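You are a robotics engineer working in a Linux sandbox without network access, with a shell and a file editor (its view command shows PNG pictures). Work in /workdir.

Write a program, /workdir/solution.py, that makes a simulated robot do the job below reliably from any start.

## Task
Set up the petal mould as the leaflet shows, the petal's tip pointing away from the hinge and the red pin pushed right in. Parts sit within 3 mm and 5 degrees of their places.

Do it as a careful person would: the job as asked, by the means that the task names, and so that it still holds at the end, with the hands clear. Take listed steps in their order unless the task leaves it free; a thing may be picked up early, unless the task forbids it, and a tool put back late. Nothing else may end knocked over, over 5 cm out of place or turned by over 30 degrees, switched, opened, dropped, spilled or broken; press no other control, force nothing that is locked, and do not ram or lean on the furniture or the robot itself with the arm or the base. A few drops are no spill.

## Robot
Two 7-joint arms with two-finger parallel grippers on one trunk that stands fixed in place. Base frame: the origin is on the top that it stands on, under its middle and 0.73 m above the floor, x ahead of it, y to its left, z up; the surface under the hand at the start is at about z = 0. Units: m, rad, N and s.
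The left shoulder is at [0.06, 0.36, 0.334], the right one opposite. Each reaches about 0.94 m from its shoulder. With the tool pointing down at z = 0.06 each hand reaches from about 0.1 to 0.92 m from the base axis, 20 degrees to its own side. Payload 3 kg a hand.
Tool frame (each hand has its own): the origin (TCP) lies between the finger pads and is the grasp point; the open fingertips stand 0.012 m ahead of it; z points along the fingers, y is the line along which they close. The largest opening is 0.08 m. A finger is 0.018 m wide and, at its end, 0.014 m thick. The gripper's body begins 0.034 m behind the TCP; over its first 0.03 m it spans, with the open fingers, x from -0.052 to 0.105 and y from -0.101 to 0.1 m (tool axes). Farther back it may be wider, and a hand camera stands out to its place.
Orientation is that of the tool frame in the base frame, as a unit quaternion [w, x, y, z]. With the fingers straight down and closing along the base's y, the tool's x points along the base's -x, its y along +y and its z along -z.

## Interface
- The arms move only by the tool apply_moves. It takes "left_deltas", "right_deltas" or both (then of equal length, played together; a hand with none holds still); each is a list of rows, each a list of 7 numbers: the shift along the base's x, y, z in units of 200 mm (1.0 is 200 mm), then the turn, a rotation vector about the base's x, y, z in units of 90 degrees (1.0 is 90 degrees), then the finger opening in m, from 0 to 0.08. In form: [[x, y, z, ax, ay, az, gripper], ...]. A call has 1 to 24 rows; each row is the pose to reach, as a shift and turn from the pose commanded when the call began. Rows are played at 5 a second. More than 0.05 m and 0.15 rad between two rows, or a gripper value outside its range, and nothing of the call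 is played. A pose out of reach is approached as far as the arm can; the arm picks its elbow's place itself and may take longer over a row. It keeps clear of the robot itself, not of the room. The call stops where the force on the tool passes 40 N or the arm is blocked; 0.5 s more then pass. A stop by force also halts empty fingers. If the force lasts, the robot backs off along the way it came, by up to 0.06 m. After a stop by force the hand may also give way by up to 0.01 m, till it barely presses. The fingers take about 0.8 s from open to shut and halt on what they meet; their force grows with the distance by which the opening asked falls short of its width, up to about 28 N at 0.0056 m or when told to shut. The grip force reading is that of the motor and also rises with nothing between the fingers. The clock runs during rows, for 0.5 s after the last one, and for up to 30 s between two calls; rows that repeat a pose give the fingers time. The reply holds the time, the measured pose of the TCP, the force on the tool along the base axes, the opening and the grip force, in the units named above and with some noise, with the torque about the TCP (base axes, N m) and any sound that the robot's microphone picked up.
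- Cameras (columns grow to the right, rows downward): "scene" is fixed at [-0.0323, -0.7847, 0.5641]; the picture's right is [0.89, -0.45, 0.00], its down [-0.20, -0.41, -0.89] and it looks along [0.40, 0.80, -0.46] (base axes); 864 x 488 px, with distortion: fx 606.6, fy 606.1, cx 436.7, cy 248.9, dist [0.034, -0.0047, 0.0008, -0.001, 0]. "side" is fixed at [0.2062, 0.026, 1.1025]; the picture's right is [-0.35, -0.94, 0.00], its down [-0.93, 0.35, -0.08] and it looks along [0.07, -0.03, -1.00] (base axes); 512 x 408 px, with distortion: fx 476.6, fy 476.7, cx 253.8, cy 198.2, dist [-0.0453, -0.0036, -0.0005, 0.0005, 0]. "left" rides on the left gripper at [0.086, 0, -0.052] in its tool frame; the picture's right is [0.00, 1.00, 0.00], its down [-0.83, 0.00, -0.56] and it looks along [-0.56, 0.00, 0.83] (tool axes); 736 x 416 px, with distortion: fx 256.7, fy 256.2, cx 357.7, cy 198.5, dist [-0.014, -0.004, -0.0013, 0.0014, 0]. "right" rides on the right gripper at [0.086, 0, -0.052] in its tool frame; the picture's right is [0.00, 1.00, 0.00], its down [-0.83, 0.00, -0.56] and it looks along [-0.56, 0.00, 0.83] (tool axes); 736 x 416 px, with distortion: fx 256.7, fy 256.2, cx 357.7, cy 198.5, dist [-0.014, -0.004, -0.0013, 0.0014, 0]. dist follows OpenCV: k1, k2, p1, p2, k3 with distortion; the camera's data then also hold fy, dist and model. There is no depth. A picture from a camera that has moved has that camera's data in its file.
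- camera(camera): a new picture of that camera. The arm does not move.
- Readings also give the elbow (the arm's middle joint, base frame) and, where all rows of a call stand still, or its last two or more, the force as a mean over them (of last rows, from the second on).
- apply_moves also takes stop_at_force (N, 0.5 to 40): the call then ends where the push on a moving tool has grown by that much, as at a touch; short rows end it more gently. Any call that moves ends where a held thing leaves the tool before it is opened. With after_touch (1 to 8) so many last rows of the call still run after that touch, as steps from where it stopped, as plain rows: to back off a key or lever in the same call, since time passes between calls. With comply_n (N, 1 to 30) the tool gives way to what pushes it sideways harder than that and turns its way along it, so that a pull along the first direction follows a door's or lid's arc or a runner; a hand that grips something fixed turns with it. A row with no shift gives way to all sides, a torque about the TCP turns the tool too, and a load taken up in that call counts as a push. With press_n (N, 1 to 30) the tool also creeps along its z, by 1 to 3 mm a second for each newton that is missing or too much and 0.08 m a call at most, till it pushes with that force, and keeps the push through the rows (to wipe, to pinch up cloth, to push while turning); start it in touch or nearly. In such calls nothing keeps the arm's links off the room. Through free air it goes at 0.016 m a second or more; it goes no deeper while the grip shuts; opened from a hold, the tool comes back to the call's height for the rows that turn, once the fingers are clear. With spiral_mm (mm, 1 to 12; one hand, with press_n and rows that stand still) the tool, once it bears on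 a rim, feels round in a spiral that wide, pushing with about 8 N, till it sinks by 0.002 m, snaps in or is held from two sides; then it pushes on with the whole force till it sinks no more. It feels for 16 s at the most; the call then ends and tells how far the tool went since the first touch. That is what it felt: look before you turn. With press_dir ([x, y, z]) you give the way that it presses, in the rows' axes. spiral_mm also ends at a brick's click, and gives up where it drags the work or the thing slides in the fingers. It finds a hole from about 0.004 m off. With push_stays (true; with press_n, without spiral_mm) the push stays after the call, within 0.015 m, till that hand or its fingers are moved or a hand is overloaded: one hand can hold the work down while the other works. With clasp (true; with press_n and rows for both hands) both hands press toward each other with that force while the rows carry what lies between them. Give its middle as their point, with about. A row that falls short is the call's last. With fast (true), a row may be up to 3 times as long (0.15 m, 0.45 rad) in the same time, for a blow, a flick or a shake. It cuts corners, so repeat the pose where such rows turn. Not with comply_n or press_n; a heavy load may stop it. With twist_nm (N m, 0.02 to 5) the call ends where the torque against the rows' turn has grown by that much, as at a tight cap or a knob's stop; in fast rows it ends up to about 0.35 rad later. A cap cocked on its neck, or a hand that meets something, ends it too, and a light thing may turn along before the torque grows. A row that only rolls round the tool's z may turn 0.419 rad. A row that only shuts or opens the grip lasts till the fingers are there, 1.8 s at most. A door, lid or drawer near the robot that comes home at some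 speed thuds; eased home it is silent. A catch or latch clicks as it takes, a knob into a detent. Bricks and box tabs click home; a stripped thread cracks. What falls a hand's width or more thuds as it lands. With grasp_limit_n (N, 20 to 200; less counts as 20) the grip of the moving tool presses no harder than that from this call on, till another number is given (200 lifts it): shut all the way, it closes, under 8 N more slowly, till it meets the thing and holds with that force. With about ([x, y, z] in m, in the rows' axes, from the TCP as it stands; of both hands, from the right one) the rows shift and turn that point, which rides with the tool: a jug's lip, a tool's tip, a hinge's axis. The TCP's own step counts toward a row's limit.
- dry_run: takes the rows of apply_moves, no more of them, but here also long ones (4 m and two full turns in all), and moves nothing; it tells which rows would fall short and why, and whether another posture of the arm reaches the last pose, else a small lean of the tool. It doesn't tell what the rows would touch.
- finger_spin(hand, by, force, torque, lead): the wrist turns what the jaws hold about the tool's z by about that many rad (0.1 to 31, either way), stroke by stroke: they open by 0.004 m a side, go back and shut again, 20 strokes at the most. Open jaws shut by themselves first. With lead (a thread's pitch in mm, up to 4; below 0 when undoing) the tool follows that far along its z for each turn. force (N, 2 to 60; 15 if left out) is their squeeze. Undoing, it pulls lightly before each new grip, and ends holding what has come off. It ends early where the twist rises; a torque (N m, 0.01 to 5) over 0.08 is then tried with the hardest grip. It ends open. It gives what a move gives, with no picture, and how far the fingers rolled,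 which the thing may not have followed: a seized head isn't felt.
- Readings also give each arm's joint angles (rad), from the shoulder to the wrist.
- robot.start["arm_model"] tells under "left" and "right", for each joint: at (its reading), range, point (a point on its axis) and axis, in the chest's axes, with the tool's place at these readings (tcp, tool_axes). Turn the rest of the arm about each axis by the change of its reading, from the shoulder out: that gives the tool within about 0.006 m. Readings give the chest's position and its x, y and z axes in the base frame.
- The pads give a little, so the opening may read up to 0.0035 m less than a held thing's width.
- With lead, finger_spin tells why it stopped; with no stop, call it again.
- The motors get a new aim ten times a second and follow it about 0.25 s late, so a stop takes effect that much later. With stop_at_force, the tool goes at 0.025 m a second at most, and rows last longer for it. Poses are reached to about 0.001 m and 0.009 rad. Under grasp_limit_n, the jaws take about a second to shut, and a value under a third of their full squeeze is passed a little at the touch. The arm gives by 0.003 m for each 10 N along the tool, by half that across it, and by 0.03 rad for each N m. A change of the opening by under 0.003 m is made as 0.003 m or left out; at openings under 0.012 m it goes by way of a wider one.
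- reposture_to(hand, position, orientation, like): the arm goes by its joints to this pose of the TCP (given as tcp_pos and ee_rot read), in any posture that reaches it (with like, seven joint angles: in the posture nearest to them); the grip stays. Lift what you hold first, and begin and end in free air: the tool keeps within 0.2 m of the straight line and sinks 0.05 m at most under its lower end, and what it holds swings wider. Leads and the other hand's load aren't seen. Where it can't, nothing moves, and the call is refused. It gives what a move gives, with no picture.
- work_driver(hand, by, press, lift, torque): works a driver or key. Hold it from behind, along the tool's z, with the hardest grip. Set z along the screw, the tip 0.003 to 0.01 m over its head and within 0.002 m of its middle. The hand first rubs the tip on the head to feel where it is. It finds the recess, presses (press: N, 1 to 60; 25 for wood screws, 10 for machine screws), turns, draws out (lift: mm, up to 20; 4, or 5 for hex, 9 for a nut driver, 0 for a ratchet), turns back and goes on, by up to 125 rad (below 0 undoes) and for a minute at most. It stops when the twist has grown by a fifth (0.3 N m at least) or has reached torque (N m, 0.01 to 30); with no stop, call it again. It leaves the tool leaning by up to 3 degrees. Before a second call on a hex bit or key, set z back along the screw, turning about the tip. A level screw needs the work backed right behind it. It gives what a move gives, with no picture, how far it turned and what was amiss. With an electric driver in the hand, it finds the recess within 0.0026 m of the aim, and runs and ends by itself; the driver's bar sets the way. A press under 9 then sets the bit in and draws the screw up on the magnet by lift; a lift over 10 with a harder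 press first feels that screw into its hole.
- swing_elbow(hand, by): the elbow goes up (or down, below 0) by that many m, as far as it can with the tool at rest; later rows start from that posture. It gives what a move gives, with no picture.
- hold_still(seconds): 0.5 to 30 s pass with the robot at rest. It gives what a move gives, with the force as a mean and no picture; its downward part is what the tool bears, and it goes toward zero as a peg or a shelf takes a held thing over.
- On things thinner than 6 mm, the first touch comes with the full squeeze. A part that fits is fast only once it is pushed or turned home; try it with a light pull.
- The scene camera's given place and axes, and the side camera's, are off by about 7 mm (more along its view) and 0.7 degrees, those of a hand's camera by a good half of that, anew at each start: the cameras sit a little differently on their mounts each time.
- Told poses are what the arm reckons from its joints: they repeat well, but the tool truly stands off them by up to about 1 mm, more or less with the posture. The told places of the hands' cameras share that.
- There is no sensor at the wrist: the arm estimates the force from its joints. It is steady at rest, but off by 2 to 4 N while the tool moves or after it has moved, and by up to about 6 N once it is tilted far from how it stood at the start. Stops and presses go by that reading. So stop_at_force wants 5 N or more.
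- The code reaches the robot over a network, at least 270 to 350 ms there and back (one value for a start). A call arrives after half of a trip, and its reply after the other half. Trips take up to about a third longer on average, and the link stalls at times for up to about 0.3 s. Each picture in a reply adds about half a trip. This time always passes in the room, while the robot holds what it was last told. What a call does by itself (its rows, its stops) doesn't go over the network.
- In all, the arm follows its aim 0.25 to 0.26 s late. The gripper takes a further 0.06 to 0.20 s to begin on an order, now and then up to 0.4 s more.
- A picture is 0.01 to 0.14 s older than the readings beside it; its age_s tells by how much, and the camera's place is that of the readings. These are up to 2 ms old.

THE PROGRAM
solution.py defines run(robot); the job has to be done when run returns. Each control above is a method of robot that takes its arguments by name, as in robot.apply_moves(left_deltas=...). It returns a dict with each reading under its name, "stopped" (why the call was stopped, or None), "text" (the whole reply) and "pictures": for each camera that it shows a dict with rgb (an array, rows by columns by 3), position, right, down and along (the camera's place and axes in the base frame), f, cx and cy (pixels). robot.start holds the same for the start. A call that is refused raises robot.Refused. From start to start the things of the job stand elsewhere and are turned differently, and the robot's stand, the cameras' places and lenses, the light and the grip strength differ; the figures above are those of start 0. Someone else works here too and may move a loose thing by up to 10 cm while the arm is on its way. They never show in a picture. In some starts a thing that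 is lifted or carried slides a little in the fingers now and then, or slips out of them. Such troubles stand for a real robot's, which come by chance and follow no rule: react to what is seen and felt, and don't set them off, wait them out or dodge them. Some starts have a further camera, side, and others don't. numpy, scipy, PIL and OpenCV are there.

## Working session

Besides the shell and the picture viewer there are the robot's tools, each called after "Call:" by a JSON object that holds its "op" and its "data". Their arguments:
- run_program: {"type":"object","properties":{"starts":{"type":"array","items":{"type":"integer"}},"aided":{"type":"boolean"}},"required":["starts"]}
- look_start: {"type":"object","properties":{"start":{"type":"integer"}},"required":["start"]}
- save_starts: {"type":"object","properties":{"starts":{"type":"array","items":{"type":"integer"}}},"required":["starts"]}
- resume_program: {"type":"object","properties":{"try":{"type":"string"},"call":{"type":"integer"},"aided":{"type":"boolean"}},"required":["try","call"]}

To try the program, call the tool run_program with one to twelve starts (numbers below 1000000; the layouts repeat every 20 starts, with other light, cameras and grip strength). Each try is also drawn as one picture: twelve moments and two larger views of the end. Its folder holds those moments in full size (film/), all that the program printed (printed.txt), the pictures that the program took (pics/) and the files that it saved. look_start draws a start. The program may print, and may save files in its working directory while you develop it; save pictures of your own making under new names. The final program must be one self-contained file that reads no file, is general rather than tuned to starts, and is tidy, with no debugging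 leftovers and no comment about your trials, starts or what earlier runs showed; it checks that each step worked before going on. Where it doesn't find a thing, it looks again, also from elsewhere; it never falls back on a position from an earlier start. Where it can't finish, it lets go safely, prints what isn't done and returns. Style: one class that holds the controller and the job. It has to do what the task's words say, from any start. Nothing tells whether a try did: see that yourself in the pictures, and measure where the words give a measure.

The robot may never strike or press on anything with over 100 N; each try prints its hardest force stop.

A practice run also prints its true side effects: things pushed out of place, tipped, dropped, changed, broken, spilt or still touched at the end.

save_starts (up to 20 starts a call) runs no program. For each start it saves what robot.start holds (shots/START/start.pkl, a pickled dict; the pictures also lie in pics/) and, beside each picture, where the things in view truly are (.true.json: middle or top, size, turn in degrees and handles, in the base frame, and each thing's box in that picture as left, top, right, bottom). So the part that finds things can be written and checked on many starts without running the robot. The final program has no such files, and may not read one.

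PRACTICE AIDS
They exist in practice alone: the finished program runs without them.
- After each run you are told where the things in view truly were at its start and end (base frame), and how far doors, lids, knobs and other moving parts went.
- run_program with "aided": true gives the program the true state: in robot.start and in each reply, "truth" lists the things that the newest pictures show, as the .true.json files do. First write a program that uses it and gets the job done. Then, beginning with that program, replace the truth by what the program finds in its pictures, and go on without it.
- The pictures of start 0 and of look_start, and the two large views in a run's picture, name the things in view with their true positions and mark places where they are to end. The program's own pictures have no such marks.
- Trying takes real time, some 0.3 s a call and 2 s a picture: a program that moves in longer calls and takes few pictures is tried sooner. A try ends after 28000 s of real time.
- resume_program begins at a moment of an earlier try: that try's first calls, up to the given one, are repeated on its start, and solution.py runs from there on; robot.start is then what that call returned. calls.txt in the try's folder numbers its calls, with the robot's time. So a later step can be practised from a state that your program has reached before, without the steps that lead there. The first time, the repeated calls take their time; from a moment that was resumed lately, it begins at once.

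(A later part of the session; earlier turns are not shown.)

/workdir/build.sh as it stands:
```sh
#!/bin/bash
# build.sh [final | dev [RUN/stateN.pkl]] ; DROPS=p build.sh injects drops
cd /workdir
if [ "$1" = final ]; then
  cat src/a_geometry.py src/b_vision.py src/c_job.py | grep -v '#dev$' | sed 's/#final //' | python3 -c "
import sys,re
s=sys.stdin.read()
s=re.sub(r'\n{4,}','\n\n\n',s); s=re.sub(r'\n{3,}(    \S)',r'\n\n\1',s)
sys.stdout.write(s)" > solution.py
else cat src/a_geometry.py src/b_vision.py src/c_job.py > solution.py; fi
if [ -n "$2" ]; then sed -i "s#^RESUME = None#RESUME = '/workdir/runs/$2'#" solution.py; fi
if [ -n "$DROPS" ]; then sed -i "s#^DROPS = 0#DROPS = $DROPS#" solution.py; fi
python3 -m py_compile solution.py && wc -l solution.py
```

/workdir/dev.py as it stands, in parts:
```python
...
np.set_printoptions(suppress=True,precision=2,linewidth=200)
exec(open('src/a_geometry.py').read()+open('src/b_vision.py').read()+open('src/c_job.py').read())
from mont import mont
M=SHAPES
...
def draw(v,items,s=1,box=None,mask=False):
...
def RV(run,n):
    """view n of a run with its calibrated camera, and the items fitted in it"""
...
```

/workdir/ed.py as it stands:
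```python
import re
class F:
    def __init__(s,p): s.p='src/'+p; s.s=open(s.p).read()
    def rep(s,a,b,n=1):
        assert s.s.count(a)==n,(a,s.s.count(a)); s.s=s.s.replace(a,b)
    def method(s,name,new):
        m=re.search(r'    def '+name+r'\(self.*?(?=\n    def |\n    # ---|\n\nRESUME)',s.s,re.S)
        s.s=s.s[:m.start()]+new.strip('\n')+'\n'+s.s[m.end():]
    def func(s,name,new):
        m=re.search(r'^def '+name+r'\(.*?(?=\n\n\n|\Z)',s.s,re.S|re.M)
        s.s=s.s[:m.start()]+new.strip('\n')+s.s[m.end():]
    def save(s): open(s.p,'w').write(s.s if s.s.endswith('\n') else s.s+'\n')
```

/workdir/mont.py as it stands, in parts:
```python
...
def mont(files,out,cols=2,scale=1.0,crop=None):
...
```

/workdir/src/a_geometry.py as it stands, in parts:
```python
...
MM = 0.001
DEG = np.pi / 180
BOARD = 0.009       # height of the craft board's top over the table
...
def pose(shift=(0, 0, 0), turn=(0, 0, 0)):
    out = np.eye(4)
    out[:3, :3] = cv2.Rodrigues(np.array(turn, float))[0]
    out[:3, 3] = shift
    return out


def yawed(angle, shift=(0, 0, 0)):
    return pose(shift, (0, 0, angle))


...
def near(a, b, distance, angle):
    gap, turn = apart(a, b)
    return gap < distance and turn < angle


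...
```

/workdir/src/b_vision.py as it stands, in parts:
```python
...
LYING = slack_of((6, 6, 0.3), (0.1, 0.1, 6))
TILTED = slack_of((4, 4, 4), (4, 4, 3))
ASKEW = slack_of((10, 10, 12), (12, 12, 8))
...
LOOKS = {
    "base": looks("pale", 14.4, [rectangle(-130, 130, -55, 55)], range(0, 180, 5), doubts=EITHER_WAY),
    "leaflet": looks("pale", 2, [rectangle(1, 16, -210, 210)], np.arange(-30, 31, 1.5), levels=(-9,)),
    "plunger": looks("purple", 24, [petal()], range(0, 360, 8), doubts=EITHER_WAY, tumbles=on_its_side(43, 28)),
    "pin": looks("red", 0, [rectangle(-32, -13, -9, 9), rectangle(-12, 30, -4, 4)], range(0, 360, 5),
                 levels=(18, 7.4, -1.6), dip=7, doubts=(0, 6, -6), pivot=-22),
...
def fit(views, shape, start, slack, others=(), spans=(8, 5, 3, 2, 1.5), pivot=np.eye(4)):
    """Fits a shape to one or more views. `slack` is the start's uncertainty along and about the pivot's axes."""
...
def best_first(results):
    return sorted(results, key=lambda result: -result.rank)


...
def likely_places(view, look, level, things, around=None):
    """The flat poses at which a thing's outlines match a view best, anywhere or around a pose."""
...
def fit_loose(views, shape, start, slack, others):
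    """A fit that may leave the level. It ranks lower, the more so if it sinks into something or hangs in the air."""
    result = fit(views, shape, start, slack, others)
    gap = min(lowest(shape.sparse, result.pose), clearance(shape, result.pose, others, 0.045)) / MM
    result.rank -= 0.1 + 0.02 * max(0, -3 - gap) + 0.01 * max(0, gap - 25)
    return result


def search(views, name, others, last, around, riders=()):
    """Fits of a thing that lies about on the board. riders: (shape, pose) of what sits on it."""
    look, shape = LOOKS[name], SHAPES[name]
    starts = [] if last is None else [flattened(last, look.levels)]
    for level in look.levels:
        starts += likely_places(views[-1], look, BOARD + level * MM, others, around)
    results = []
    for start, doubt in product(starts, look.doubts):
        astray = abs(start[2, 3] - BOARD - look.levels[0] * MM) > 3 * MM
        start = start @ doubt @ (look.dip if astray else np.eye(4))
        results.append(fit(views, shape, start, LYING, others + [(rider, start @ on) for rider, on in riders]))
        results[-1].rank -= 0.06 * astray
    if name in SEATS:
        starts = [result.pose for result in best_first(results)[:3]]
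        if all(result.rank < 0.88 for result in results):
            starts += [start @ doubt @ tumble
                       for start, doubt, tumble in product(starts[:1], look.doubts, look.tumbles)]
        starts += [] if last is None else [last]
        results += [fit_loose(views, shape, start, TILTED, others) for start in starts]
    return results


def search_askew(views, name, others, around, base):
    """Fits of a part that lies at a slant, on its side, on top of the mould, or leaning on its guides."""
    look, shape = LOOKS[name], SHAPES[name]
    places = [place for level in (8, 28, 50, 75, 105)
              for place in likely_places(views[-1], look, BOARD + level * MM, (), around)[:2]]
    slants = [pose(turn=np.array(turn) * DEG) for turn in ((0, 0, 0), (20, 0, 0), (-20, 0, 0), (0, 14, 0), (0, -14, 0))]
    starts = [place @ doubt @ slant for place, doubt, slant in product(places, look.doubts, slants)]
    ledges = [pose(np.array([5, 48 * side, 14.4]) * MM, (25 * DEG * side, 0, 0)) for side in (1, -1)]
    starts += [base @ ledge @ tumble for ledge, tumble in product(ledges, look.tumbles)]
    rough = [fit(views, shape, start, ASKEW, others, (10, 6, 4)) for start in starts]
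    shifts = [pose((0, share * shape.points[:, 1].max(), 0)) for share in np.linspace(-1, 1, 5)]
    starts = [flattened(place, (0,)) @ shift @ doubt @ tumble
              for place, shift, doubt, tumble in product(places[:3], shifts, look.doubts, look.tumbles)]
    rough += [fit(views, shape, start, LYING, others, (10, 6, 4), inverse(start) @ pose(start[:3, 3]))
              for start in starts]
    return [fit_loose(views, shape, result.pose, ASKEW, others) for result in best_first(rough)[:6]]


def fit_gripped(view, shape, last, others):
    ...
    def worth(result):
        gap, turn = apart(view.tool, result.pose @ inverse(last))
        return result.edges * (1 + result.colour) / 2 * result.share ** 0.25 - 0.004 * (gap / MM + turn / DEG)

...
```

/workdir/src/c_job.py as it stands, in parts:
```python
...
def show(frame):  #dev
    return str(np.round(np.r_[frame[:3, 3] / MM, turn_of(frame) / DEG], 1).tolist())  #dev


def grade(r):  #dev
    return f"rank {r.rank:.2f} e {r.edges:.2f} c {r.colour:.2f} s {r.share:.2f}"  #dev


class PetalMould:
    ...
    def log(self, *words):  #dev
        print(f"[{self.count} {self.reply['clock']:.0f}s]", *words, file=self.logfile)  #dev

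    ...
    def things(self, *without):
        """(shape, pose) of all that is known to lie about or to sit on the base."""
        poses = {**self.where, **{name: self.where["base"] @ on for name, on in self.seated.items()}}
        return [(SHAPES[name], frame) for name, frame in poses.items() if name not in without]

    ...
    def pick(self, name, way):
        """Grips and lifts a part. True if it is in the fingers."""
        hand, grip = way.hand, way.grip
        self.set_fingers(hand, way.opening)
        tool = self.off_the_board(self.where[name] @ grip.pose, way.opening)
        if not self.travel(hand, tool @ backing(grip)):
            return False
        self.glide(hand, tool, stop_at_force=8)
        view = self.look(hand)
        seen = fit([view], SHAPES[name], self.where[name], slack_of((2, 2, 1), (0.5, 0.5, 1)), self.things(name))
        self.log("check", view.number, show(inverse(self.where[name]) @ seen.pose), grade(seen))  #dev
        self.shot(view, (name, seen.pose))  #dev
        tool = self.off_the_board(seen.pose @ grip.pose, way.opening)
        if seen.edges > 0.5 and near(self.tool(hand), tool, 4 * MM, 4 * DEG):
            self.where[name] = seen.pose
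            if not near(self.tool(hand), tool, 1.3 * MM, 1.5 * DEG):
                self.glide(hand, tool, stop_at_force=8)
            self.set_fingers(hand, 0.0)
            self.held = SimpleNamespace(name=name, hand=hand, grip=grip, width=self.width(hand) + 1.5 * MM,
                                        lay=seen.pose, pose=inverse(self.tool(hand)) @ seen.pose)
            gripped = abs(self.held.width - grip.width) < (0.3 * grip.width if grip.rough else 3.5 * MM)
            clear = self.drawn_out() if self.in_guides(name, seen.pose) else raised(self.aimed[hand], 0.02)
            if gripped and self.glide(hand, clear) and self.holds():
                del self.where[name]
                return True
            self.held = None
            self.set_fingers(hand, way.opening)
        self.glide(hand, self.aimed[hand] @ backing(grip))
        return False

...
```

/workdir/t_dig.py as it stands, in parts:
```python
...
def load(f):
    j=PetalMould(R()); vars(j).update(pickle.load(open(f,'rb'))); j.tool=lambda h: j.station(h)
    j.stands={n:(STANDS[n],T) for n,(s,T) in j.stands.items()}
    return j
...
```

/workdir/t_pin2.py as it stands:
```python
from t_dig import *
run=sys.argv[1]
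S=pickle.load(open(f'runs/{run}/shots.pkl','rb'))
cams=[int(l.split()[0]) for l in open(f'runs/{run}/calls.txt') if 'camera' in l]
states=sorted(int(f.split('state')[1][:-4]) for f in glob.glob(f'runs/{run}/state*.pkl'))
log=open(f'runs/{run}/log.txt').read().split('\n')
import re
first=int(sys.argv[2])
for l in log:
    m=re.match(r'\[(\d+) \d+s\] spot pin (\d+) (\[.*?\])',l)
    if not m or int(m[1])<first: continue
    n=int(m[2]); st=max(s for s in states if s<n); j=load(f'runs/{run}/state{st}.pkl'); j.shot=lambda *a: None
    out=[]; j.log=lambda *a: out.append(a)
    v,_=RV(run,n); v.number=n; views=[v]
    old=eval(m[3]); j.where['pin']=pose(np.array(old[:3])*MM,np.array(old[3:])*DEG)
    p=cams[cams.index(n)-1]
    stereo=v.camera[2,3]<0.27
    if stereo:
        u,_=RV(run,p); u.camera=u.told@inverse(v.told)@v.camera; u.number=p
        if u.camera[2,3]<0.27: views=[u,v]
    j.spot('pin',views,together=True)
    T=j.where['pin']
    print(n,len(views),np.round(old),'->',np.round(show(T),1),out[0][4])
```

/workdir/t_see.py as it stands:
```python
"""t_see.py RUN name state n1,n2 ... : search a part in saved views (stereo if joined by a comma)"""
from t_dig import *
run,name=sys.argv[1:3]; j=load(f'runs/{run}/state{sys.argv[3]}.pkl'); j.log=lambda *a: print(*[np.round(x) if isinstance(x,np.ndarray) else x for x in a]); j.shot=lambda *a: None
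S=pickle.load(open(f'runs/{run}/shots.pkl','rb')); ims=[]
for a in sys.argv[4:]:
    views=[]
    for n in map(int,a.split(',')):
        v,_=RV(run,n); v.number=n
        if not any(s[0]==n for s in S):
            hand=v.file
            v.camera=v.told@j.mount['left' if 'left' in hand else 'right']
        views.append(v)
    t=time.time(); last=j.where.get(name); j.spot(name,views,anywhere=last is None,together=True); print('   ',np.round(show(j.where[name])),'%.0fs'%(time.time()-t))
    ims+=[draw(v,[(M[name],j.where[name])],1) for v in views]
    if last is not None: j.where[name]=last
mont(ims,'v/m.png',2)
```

```bash
cd /workdir && cat > t_tmp.py <<'EOF'
from t_dig import *
run='040_start141'; j=load(f'runs/{run}/state183.pkl'); others=j.things('lever'); look=LOOKS['lever']; sh=M['lever']
print(show(j.where['lever']))
true=yawed(np.radians(178.7),(0.527,-0.267,BOARD)); ims=[]
vs=[]
for n in (183,185,189,195):
    v,_=RV(run,n); v.camera=v.told@j.mount['right']; vs.append(v)
    print(n,[np.round(show(p)[:4]).tolist() for p in likely_places(v, look, BOARD, others, j.where['lever'])])
    for dx in (-20,-10,0,10,20):
        r=fit([v],sh,pose((dx*MM,0,0))@true,LYING,others); print('   ',dx,np.round(show(r.pose)),grade(r))
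    ims.append(draw(v,[(sh,true)],1))
mont(ims,'v/m.png',2)
EOF
python3 t_tmp.py
```

```text
[ 537.14 -267.8     9.06  178.84    0.01]
183 [[519.0, -269.0, 9.0, 0.0], [536.0, -269.0, 9.0, 0.0], [501.0, -269.0, 9.0, 0.0]]
    -20 [ 503. -268.    9.  178.    0.] rank 0.49 e 0.61 c 0.81 s 1.00
    -10 [ 519. -269.    9.  178.    0.] rank 0.47 e 0.67 c 0.71 s 1.00
    0 [ 529. -269.    9.  178.    0.] rank 0.70 e 0.76 c 0.92 s 1.00
    10 [ 536. -269.    9.  178.    0.] rank 0.70 e 0.71 c 0.99 s 1.00
    20 [ 550. -270.    9.  178.    0.] rank 0.43 e 0.60 c 0.71 s 1.00
185 [[534.0, -271.0, 9.0, 177.0], [519.0, -269.0, 9.0, 177.0], [501.0, -269.0, 9.0, 177.0]]
    -20 [ 508. -268.    9.  177.    0.] rank 0.64 e 0.74 c 0.92 s 0.78
    -10 [ 517. -268.    9.  177.    0.] rank 0.72 e 0.75 c 1.00 s 0.83
    0 [ 526. -269.    9.  177.    0.] rank 0.66 e 0.70 c 0.95 s 0.94
    10 [ 534. -269.    9.  177.    0.] rank 0.47 e 0.62 c 0.76 s 0.99
    20 [ 547. -270.    9.  177.    0.] rank 0.41 e 0.57 c 0.72 s 0.99
189 [[519.0, -269.0, 9.0, 0.0], [539.0, -269.0, 9.0, 0.0], [501.0, -269.0, 9.0, 0.0]]
    -20 [ 507. -268.    9.  179.    0.] rank 0.62 e 0.72 c 0.92 s 0.75
    -10 [ 515. -268.    9.  179.    0.] rank 0.58 e 0.69 c 0.88 s 0.83
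    0 [ 525. -269.    9.  179.    0.] rank 0.66 e 0.66 c 1.00 s 1.00
    10 [ 539. -269.    9.  179.    0.] rank 0.43 e 0.56 c 0.76 s 1.00
    20 [ 552. -269.    9.  179.    0.] rank 0.35 e 0.49 c 0.72 s 1.00
195 [[516.0, -266.0, 9.0, 0.0], [499.0, -269.0, 9.0, 177.0], [446.0, -266.0, 9.0, 177.0]]
    -20 [ 505. -268.    9.  178.    0.] rank 0.06 e 0.33 c 0.20 s 0.63
    -10 [ 519. -268.    9.  178.    0.] rank 0.11 e 0.38 c 0.33 s 0.58
    0 [ 529. -269.    9.  178.    0.] rank 0.24 e 0.45 c 0.62 s 0.55
    10 [ 535. -269.    9.  178.    0.] rank 0.21 e 0.40 c 0.62 s 0.53
    20 [ 547. -270.    9.  178.    0.] rank 0.26 e 0.43 c 0.71 s 0.49
```

View /workdir/v/m.png

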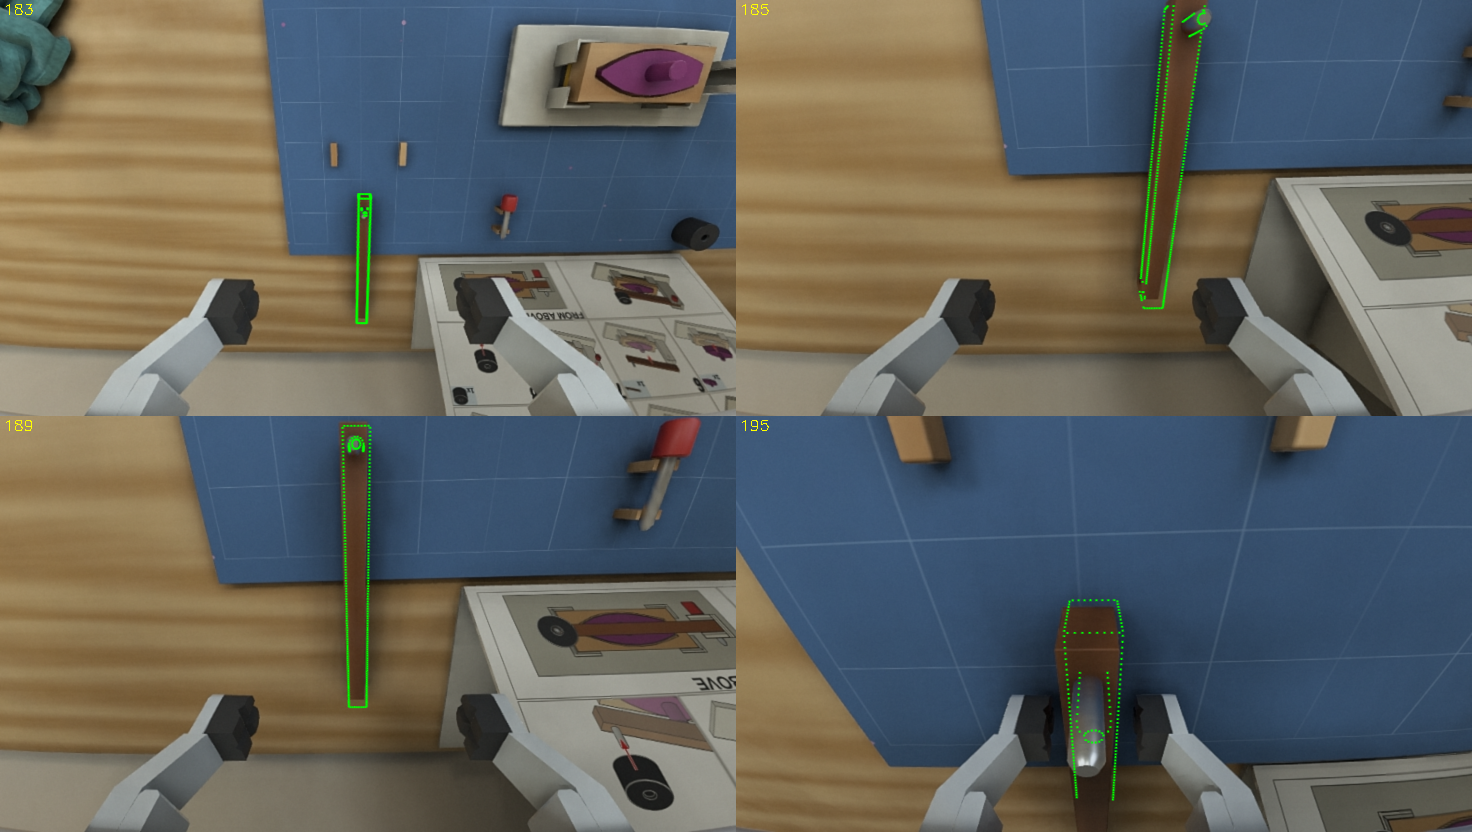

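```bash
cd /workdir && cat > t_tmp.py <<'EOF'
from t_dig import *
run='040_start141'; j=load(f'runs/{run}/state183.pkl'); others=j.things('lever'); look=LOOKS['lever']; sh=M['lever']
print(j.board)
true=yawed(np.radians(178.7),(0.527,-0.267,BOARD)); ims=[]
vs={}
for n in (183,185,189,195):
    v,_=RV(run,n); v.camera=v.told@j.mount['right']; vs[n]=v
for g in ([183],[185,189],[195]):
    views=[vs[n] for n in g]; print(g)
    for pitch in (0,-5):
      for dx in (-24,-16,-8,0,8,16):
        t=time.time()
        r=fit_loose(views,sh,pose((dx*MM,0,0))@true@pose(turn=(0,pitch*DEG,0)),TILTED,others); print('   ',pitch,dx,np.round(show(r.pose),1),grade(r),'%.2fs'%(time.time()-t))
EOF
python3 t_tmp.py
```

```text
[[ 0.2  -0.37]
 [ 0.51  0.43]]
[183]
    0 -24 [ 506.6 -268.4   14.1  178.3    4.1] rank 0.47 e 0.67 c 0.85 s 1.00 0.07s
    0 -16 [ 513.2 -268.5   12.9  178.5    0.8] rank 0.33 e 0.66 c 0.65 s 1.00 0.07s
    0 -8 [ 518.4 -269.    11.5  178.5    2.5] rank 0.49 e 0.71 c 0.83 s 1.00 0.07s
    0 0 [ 525.3 -268.9    7.4  178.6    4.2] rank 0.68 e 0.84 c 0.94 s 1.00 0.07s
    0 8 [ 528.7 -269.1   14.1  178.4    1.3] rank 0.61 e 0.77 c 0.93 s 1.00 0.11s
    0 16 [ 542.5 -268.8   11.1  178.6    5.4] rank 0.41 e 0.67 c 0.76 s 1.00 0.09s
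    -5 -24 [ 499.4 -268.2   11.3  178.5    2.5] rank 0.38 e 0.61 c 0.79 s 1.00 0.07s
    -5 -16 [ 516.6 -269.3   14.4  178.5    3.5] rank 0.51 e 0.71 c 0.85 s 1.00 0.08s
    -5 -8 [ 518.1 -269.2   12.   178.6    2.9] rank 0.50 e 0.71 c 0.84 s 1.00 0.09s
    -5 0 [ 525.  -268.9    7.8  178.6    4.3] rank 0.69 e 0.84 c 0.94 s 1.00 0.06s
    -5 8 [ 529.8 -268.4    8.8  178.7    8. ] rank 0.46 e 0.75 c 0.81 s 1.00 0.06s
    -5 16 [ 542.8 -268.8   11.   178.6    5.5] rank 0.41 e 0.67 c 0.76 s 1.00 0.06s
[185, 189]
    0 -24 [ 503.9 -268.1   10.7  178.6    4.4] rank 0.61 e 0.77 c 1.00 s 0.75 0.10s
    0 -16 [ 516.2 -268.4    9.7  178.6    4.6] rank 0.52 e 0.72 c 0.88 s 0.86 0.15s
    0 -8 [ 516.3 -268.4    9.7  178.6    4.5] rank 0.52 e 0.72 c 0.88 s 0.86 0.13s
    0 0 [ 524.8 -268.6    8.8  178.6    4.7] rank 0.70 e 0.81 c 1.00 s 0.95 0.11s
    0 8 [ 531.  -268.8    8.5  178.6    4.5] rank 0.40 e 0.65 c 0.76 s 1.00 0.19s
    0 16 [ 540.1 -269.     7.8  178.6    4.5] rank 0.38 e 0.63 c 0.76 s 1.00 0.20s
    -5 -24 [ 503.9 -268.1   10.7  178.6    4.5] rank 0.61 e 0.77 c 1.00 s 0.75 0.09s
    -5 -16 [ 513.5 -268.4    9.9  178.6    4.5] rank 0.56 e 0.75 c 0.94 s 0.81 0.10s
    -5 -8 [ 519.1 -268.5    9.5  178.6    4.5] rank 0.45 e 0.71 c 0.79 s 0.90 0.24s
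    -5 0 [ 524.8 -268.6    8.8  178.6    4.7] rank 0.70 e 0.81 c 1.00 s 0.95 0.12s
    -5 8 [ 532.  -268.8    8.4  178.6    4.6] rank 0.40 e 0.65 c 0.76 s 1.00 0.19s
    -5 16 [ 540.1 -269.     7.8  178.6    4.5] rank 0.38 e 0.63 c 0.76 s 1.00 0.18s
[195]
    0 -24 [ 501.5 -269.    10.6  178.     3.2] rank -0.00 e 0.40 c 0.28 s 0.64 0.10s
    0 -16 [ 510.1 -268.4   10.7  178.1    0.4] rank -0.01 e 0.36 c 0.30 s 0.60 0.08s
    0 -8 [ 519.5 -268.5   10.9  178.     1.2] rank 0.02 e 0.41 c 0.33 s 0.57 0.09s
    0 0 [ 528.2 -268.4   11.4  178.5    0.6] rank 0.19 e 0.54 c 0.62 s 0.53 0.09s
    0 8 [ 529.7 -268.6    9.9  178.3    1.6] rank 0.22 e 0.59 c 0.62 s 0.53 0.09s
    0 16 [ 540.5 -269.3   11.1  177.9    1. ] rank 0.19 e 0.49 c 0.70 s 0.50 0.07s
    -5 -24 [ 502.5 -267.9    9.7  178.7    5.1] rank 0.01 e 0.55 c 0.23 s 0.64 0.10s
    -5 -16 [ 512.3 -269.4    9.1  178.7    6. ] rank 0.16 e 0.59 c 0.50 s 0.60 0.06s
    -5 -8 [ 525.2 -268.5    8.7  178.7    4.3] rank 0.41 e 0.88 c 0.67 s 0.55 0.07s
    -5 0 [ 525.  -268.5    8.2  178.7    4.7] rank 0.42 e 0.91 c 0.67 s 0.55 0.06s
    -5 8 [ 533.5 -267.1    7.7  178.7    6.9] rank 0.17 e 0.53 c 0.62 s 0.46 0.09s
    -5 16 [ 543.  -268.7    6.9  178.7    4.7] rank 0.19 e 0.62 c 0.57 s 0.43 0.08s
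```

```bash
cd /workdir && cat > stats.py <<'EOF'
import glob,re,sys,numpy as np,collections
D=collections.defaultdict(list)
for f in sorted(sum((glob.glob(f'runs/{p}*/log.txt') for p in sys.argv[1:]),[])):
    name=None
    for l in open(f):
        m=re.search(r'\] way (\w+)',l)
        if m: name=m[1]; rough='ROUGH' in l
        m=re.search(r'\] (check|held) (\d+) .*rank (\S+) e (\S+) c (\S+) s (\S+)',l)
        if m and name: D[m[1],name].append((float(m[4]),float(m[5]),float(m[6]),f.split('/')[1],m[2],rough))
for k,v in sorted(D.items()):
    e=np.array([x[:3] for x in v]); w=e[:,0]*(1+e[:,1])/2
    print(k,len(v),'e',np.percentile(e[:,0],(2,10,50)).round(2),'c',np.percentile(e[:,1],(2,10,50)).round(2),'w',np.percentile(w,(2,10,50)).round(2))
    if k[0]=='check':
        for i in np.argsort(w)[:4]:
            if w[i]<0.6: print('      ',v[i])
EOF
python3 stats.py 02 03 040
```

```text
('check', 'deckle') 97 e [0.26 0.74 0.87] c [0.3  0.53 0.85] w [0.13 0.65 0.79]
       (0.06, 0.25, 0.77, '032_start103', '111', False)
       (0.06, 0.3, 1.0, '038_start136', '247', False)
       (0.28, 0.0, 0.8, '033_start120', '241', False)
       (0.59, 1.0, 0.62, '022_start86', '200', False)
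('check', 'grid') 84 e [0.8  0.85 0.87] c [0.53 1.   1.  ] w [0.56 0.84 0.87]
       (0.83, 0.19, 1.0, '028_start94', '151', True)
       (0.87, 0.21, 0.99, '028_start94', '130', True)
       (0.57, 1.0, 0.64, '020_start63', '83', True)
('check', 'lever') 90 e [0.51 0.85 0.9 ] c [0.2  0.36 0.68] w [0.35 0.57 0.75]
       (0.38, 0.0, 0.74, '028_start95', '263', True)
       (0.54, 0.2, 0.63, '040_start141', '195', False)
       (0.53, 0.36, 0.67, '040_start141', '218', False)
       (0.46, 0.94, 0.82, '020_start60', '442', True)
('check', 'pin') 83 e [0.53 0.67 0.81] c [0.57 0.6  0.67] w [0.49 0.58 0.67]
       (0.47, 0.67, 0.97, '033_start126', '349', False)
       (0.5, 0.91, 0.97, '033_start120', '685', False)
       (0.56, 0.78, 0.97, '033_start120', '585', True)
       (0.6, 0.73, 0.97, '033_start131', '352', True)
('check', 'plunger') 68 e [0.29 0.71 0.78] c [0.24 0.86 0.99] w [0.26 0.7  0.77]
       (0.01, 0.0, 0.71, '028_start97', '212', False)
       (0.11, 0.0, 0.73, '033_start131', '172', False)
('check', 'sieve') 75 e [0.69 0.91 0.96] c [0.68 0.92 0.99] w [0.61 0.89 0.95]
       (0.57, 0.42, 0.85, '023_start89', '111', True)
       (0.59, 0.83, 0.79, '028_start96', '99', False)
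('check', 'weight') 60 e [0.67 0.68 0.78] c [1. 1. 1.] w [0.67 0.68 0.78]
('held', 'deckle') 158 e [0.68 0.77 0.84] c [0.83 0.9  0.98] w [0.68 0.75 0.82]
('held', 'grid') 148 e [0.82 0.85 0.87] c [0.96 1.   1.  ] w [0.82 0.84 0.87]
('held', 'lever') 157 e [0.69 0.82 0.88] c [0.43 0.69 0.8 ] w [0.59 0.7  0.79]
('held', 'pin') 111 e [0.66 0.76 0.82] c [0.67 0.67 0.77] w [0.6  0.66 0.71]
('held', 'plunger') 142 e [0.69 0.76 0.82] c [0.86 0.87 0.97] w [0.66 0.73 0.8 ]
('held', 'sieve') 153 e [0.86 0.9  0.95] c [0.83 0.93 0.99] w [0.84 0.88 0.94]
('held', 'weight') 136 e [0.67 0.7  0.74] c [0.55 0.72 1.  ] w [0.58 0.65 0.72]
```

```bash
cd /workdir && python3 - <<'EOF'
from ed import F
b=F('b_vision.py')
b.rep('''def search(views, name, others, last, around, riders=()):''','''def slid_fits(views, shape, results, others):
    """Fits from along the length of the best one, if that is poor: a long part's ends count little in a fit."""
    starts = [best.pose @ pose((shift * MM, 0, 0)) for best in best_first(results)[:1] if best.rank < 0.8
              for shift in range(-27, 28, 6)]
    return [fit_loose(views, shape, start, TILTED, others) for start in starts]


def search(views, name, others, last, around, riders=()):''')
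b.rep('''        results += [fit_loose(views, shape, start, TILTED, others) for start in starts]
    return results''','''        results += [fit_loose(views, shape, start, TILTED, others) for start in starts]
        results += slid_fits(views, shape, results, others)
    return results''')
b.rep('''    return [fit_loose(views, shape, result.pose, ASKEW, others) for result in best_first(rough)[:6]]
''','''    results = [fit_loose(views, shape, result.pose, ASKEW, others) for result in best_first(rough)[:6]]
    return results + slid_fits(views, shape, results, others)


def rank_in_shade(result):
    """The rank of a fit right under the hand, whose shadow dulls the colours."""
    return result.edges * (1 + result.colour) / 2
''')
b.rep('''return result.edges * (1 + result.colour) / 2 * result.share ** 0.25 -''','''return rank_in_shade(result) * result.share ** 0.25 -''')
b.save()
c=F('c_job.py')
c.rep('''        if seen.edges > 0.5 and near(''','''        if rank_in_shade(seen) > 0.45 and near(''')
c.save()
EOF
python3 t_see.py 040_start141 lever 183 183 185,189 208,212 206; python3 t_pin2.py 033_start131 325 | cut -c1-110
```

```text
spot lever 183 [ 529. -269.    9.  178.    0.] rank 0.70 e 0.77 c 0.92 s 1.00 MOVED
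    [ 529. -269.    9.  178.    0.] 3s
spot lever 189 [ 525. -269.    9.  179.    5.] rank 0.70 e 0.81 c 1.00 s 0.95 MOVED
    [ 525. -269.    9.  179.    5.] 5s
spot lever 212 [ 526. -266.    8.  179.    5.] rank 0.72 e 0.82 c 1.00 s 0.97 MOVED
    [ 526. -266.    8.  179.    5.] 5s
spot lever 206 [ 537. -267.    9.  179.    0.] rank 0.69 e 0.69 c 1.00 s 1.00 
    [ 537. -267.    9.  179.    0.] 3s
330 1 [ 340. -118.   27.    0.    0.  -93.] -> [ 340.3 -117.9   27.   -92.8    0. ] rank 0.73 e 0.73 c 1.00 s 
338 2 [ 348. -114.   27.    0.    0.  -86.] -> [ 344.6 -112.6   16.5  -85.7    7. ] rank 0.55 e 0.61 c 1.00 s 
346 2 [ 343. -112.   15.   -3.   20.  -88.] -> [ 342.3 -112.4   16.1  -91.1    7. ] rank 0.59 e 0.65 c 1.00 s 
372 2 [400. -26.  13. -12.  23. 145.] -> [400.2 -26.6  13.1 148.1  13. ] rank 0.57 e 0.68 c 1.00 s 0.97
379 1 [400. -26.  18.  -7.   3. 148.] -> [399.6 -26.2  16.3 148.5   7. ] rank 0.69 e 0.75 c 1.00 s 0.96
386 2 [401. -26.  13. -27. -25. 148.] -> [399.9 -26.8  16.3 150.7   7. ] rank 0.60 e 0.67 c 1.00 s 0.97
393 2 [400. -27.  17.  -9.   4. 149.] -> [399.4 -26.7  16.4 149.7   7. ] rank 0.69 e 0.76 c 1.00 s 0.96
410 1 [409. -36.   8.  -0.   0. 151.] -> [401.7 -13.7  27.  152.7   0. ] rank 0.71 e 0.71 c 1.00 s 0.98
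416 2 [406. -24.  15. -16.   3. 154.] -> [406.3 -24.6  14.6 154.4  12.1] rank 0.59 e 0.69 c 1.00 s 0.99
424 2 [406. -25.  14. -25. -32. 152.] -> [404.7 -25.   16.3 155.5   7. ] rank 0.58 e 0.64 c 1.00 s 0.97
431 1 [406. -25.  15. -20. -34. 152.] -> [405.6 -24.5  16.9 154.1   7. ] rank 0.74 e 0.81 c 1.00 s 0.96
436 2 [406. -25.  14. -25. -32. 154.] -> [405.6 -24.9  16.  155.7   7. ] rank 0.60 e 0.67 c 1.00 s 0.97
458 2 [398. -28.  14. -30. -36. 143.] -> [397.3 -28.8  16.4 147.5   7. ] rank 0.58 e 0.64 c 1.00 s 0.97
465 1 [396. -30.  17.  -7.   1. 150.] -> [396.3 -29.2  16.4 147.1   7. ] rank 0.63 e 0.70 c 1.00 s 0.96
487 2 [405. -31.  14. -12.  20. 145.] -> [403.1 -31.5  16.5 150.7   7. ] rank 0.59 e 0.65 c 1.00 s 0.97
494 1 [404. -31.  16. -10.   2. 149.] -> [404.3 -30.7  16.9 148.9   7. ] rank 0.75 e 0.81 c 1.00 s 0.96
499 2 [405. -31.  14. -16.   5. 150.] -> [405.1 -31.5  13.5 150.3  12.4] rank 0.61 e 0.72 c 1.00 s 0.97
506 2 [404. -32.  16. -12.   5. 150.] -> [403.9 -31.5  16.4 151.    7. ] rank 0.65 e 0.72 c 1.00 s 0.97
529 2 [402. -30.  12. -22. -11. 148.] -> [400.3 -30.3  16.1 150.7   7. ] rank 0.61 e 0.68 c 1.00 s 0.97
536 2 [400. -31.  16.  -8.   0. 152.] -> [400.7 -29.3  16.4 148.    7. ] rank 0.66 e 0.72 c 1.00 s 0.96
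557 2 [406. -30.  14. -11.  25. 144.] -> [404.3 -30.5  16.5 150.4   7. ] rank 0.56 e 0.63 c 1.00 s 0.97
564 2 [404. -31.  17.  -8.   3. 152.] -> [403.8 -31.2  16.8 152.1   7. ] rank 0.62 e 0.69 c 1.00 s 0.96
585 2 [405. -30.  13. -17.   5. 147.] -> [402.8 -30.2  16.2 150.2   7. ] rank 0.58 e 0.64 c 1.00 s 0.97
```

```bash
cd /workdir && ./build.sh
```

```text
1835 solution.py
```

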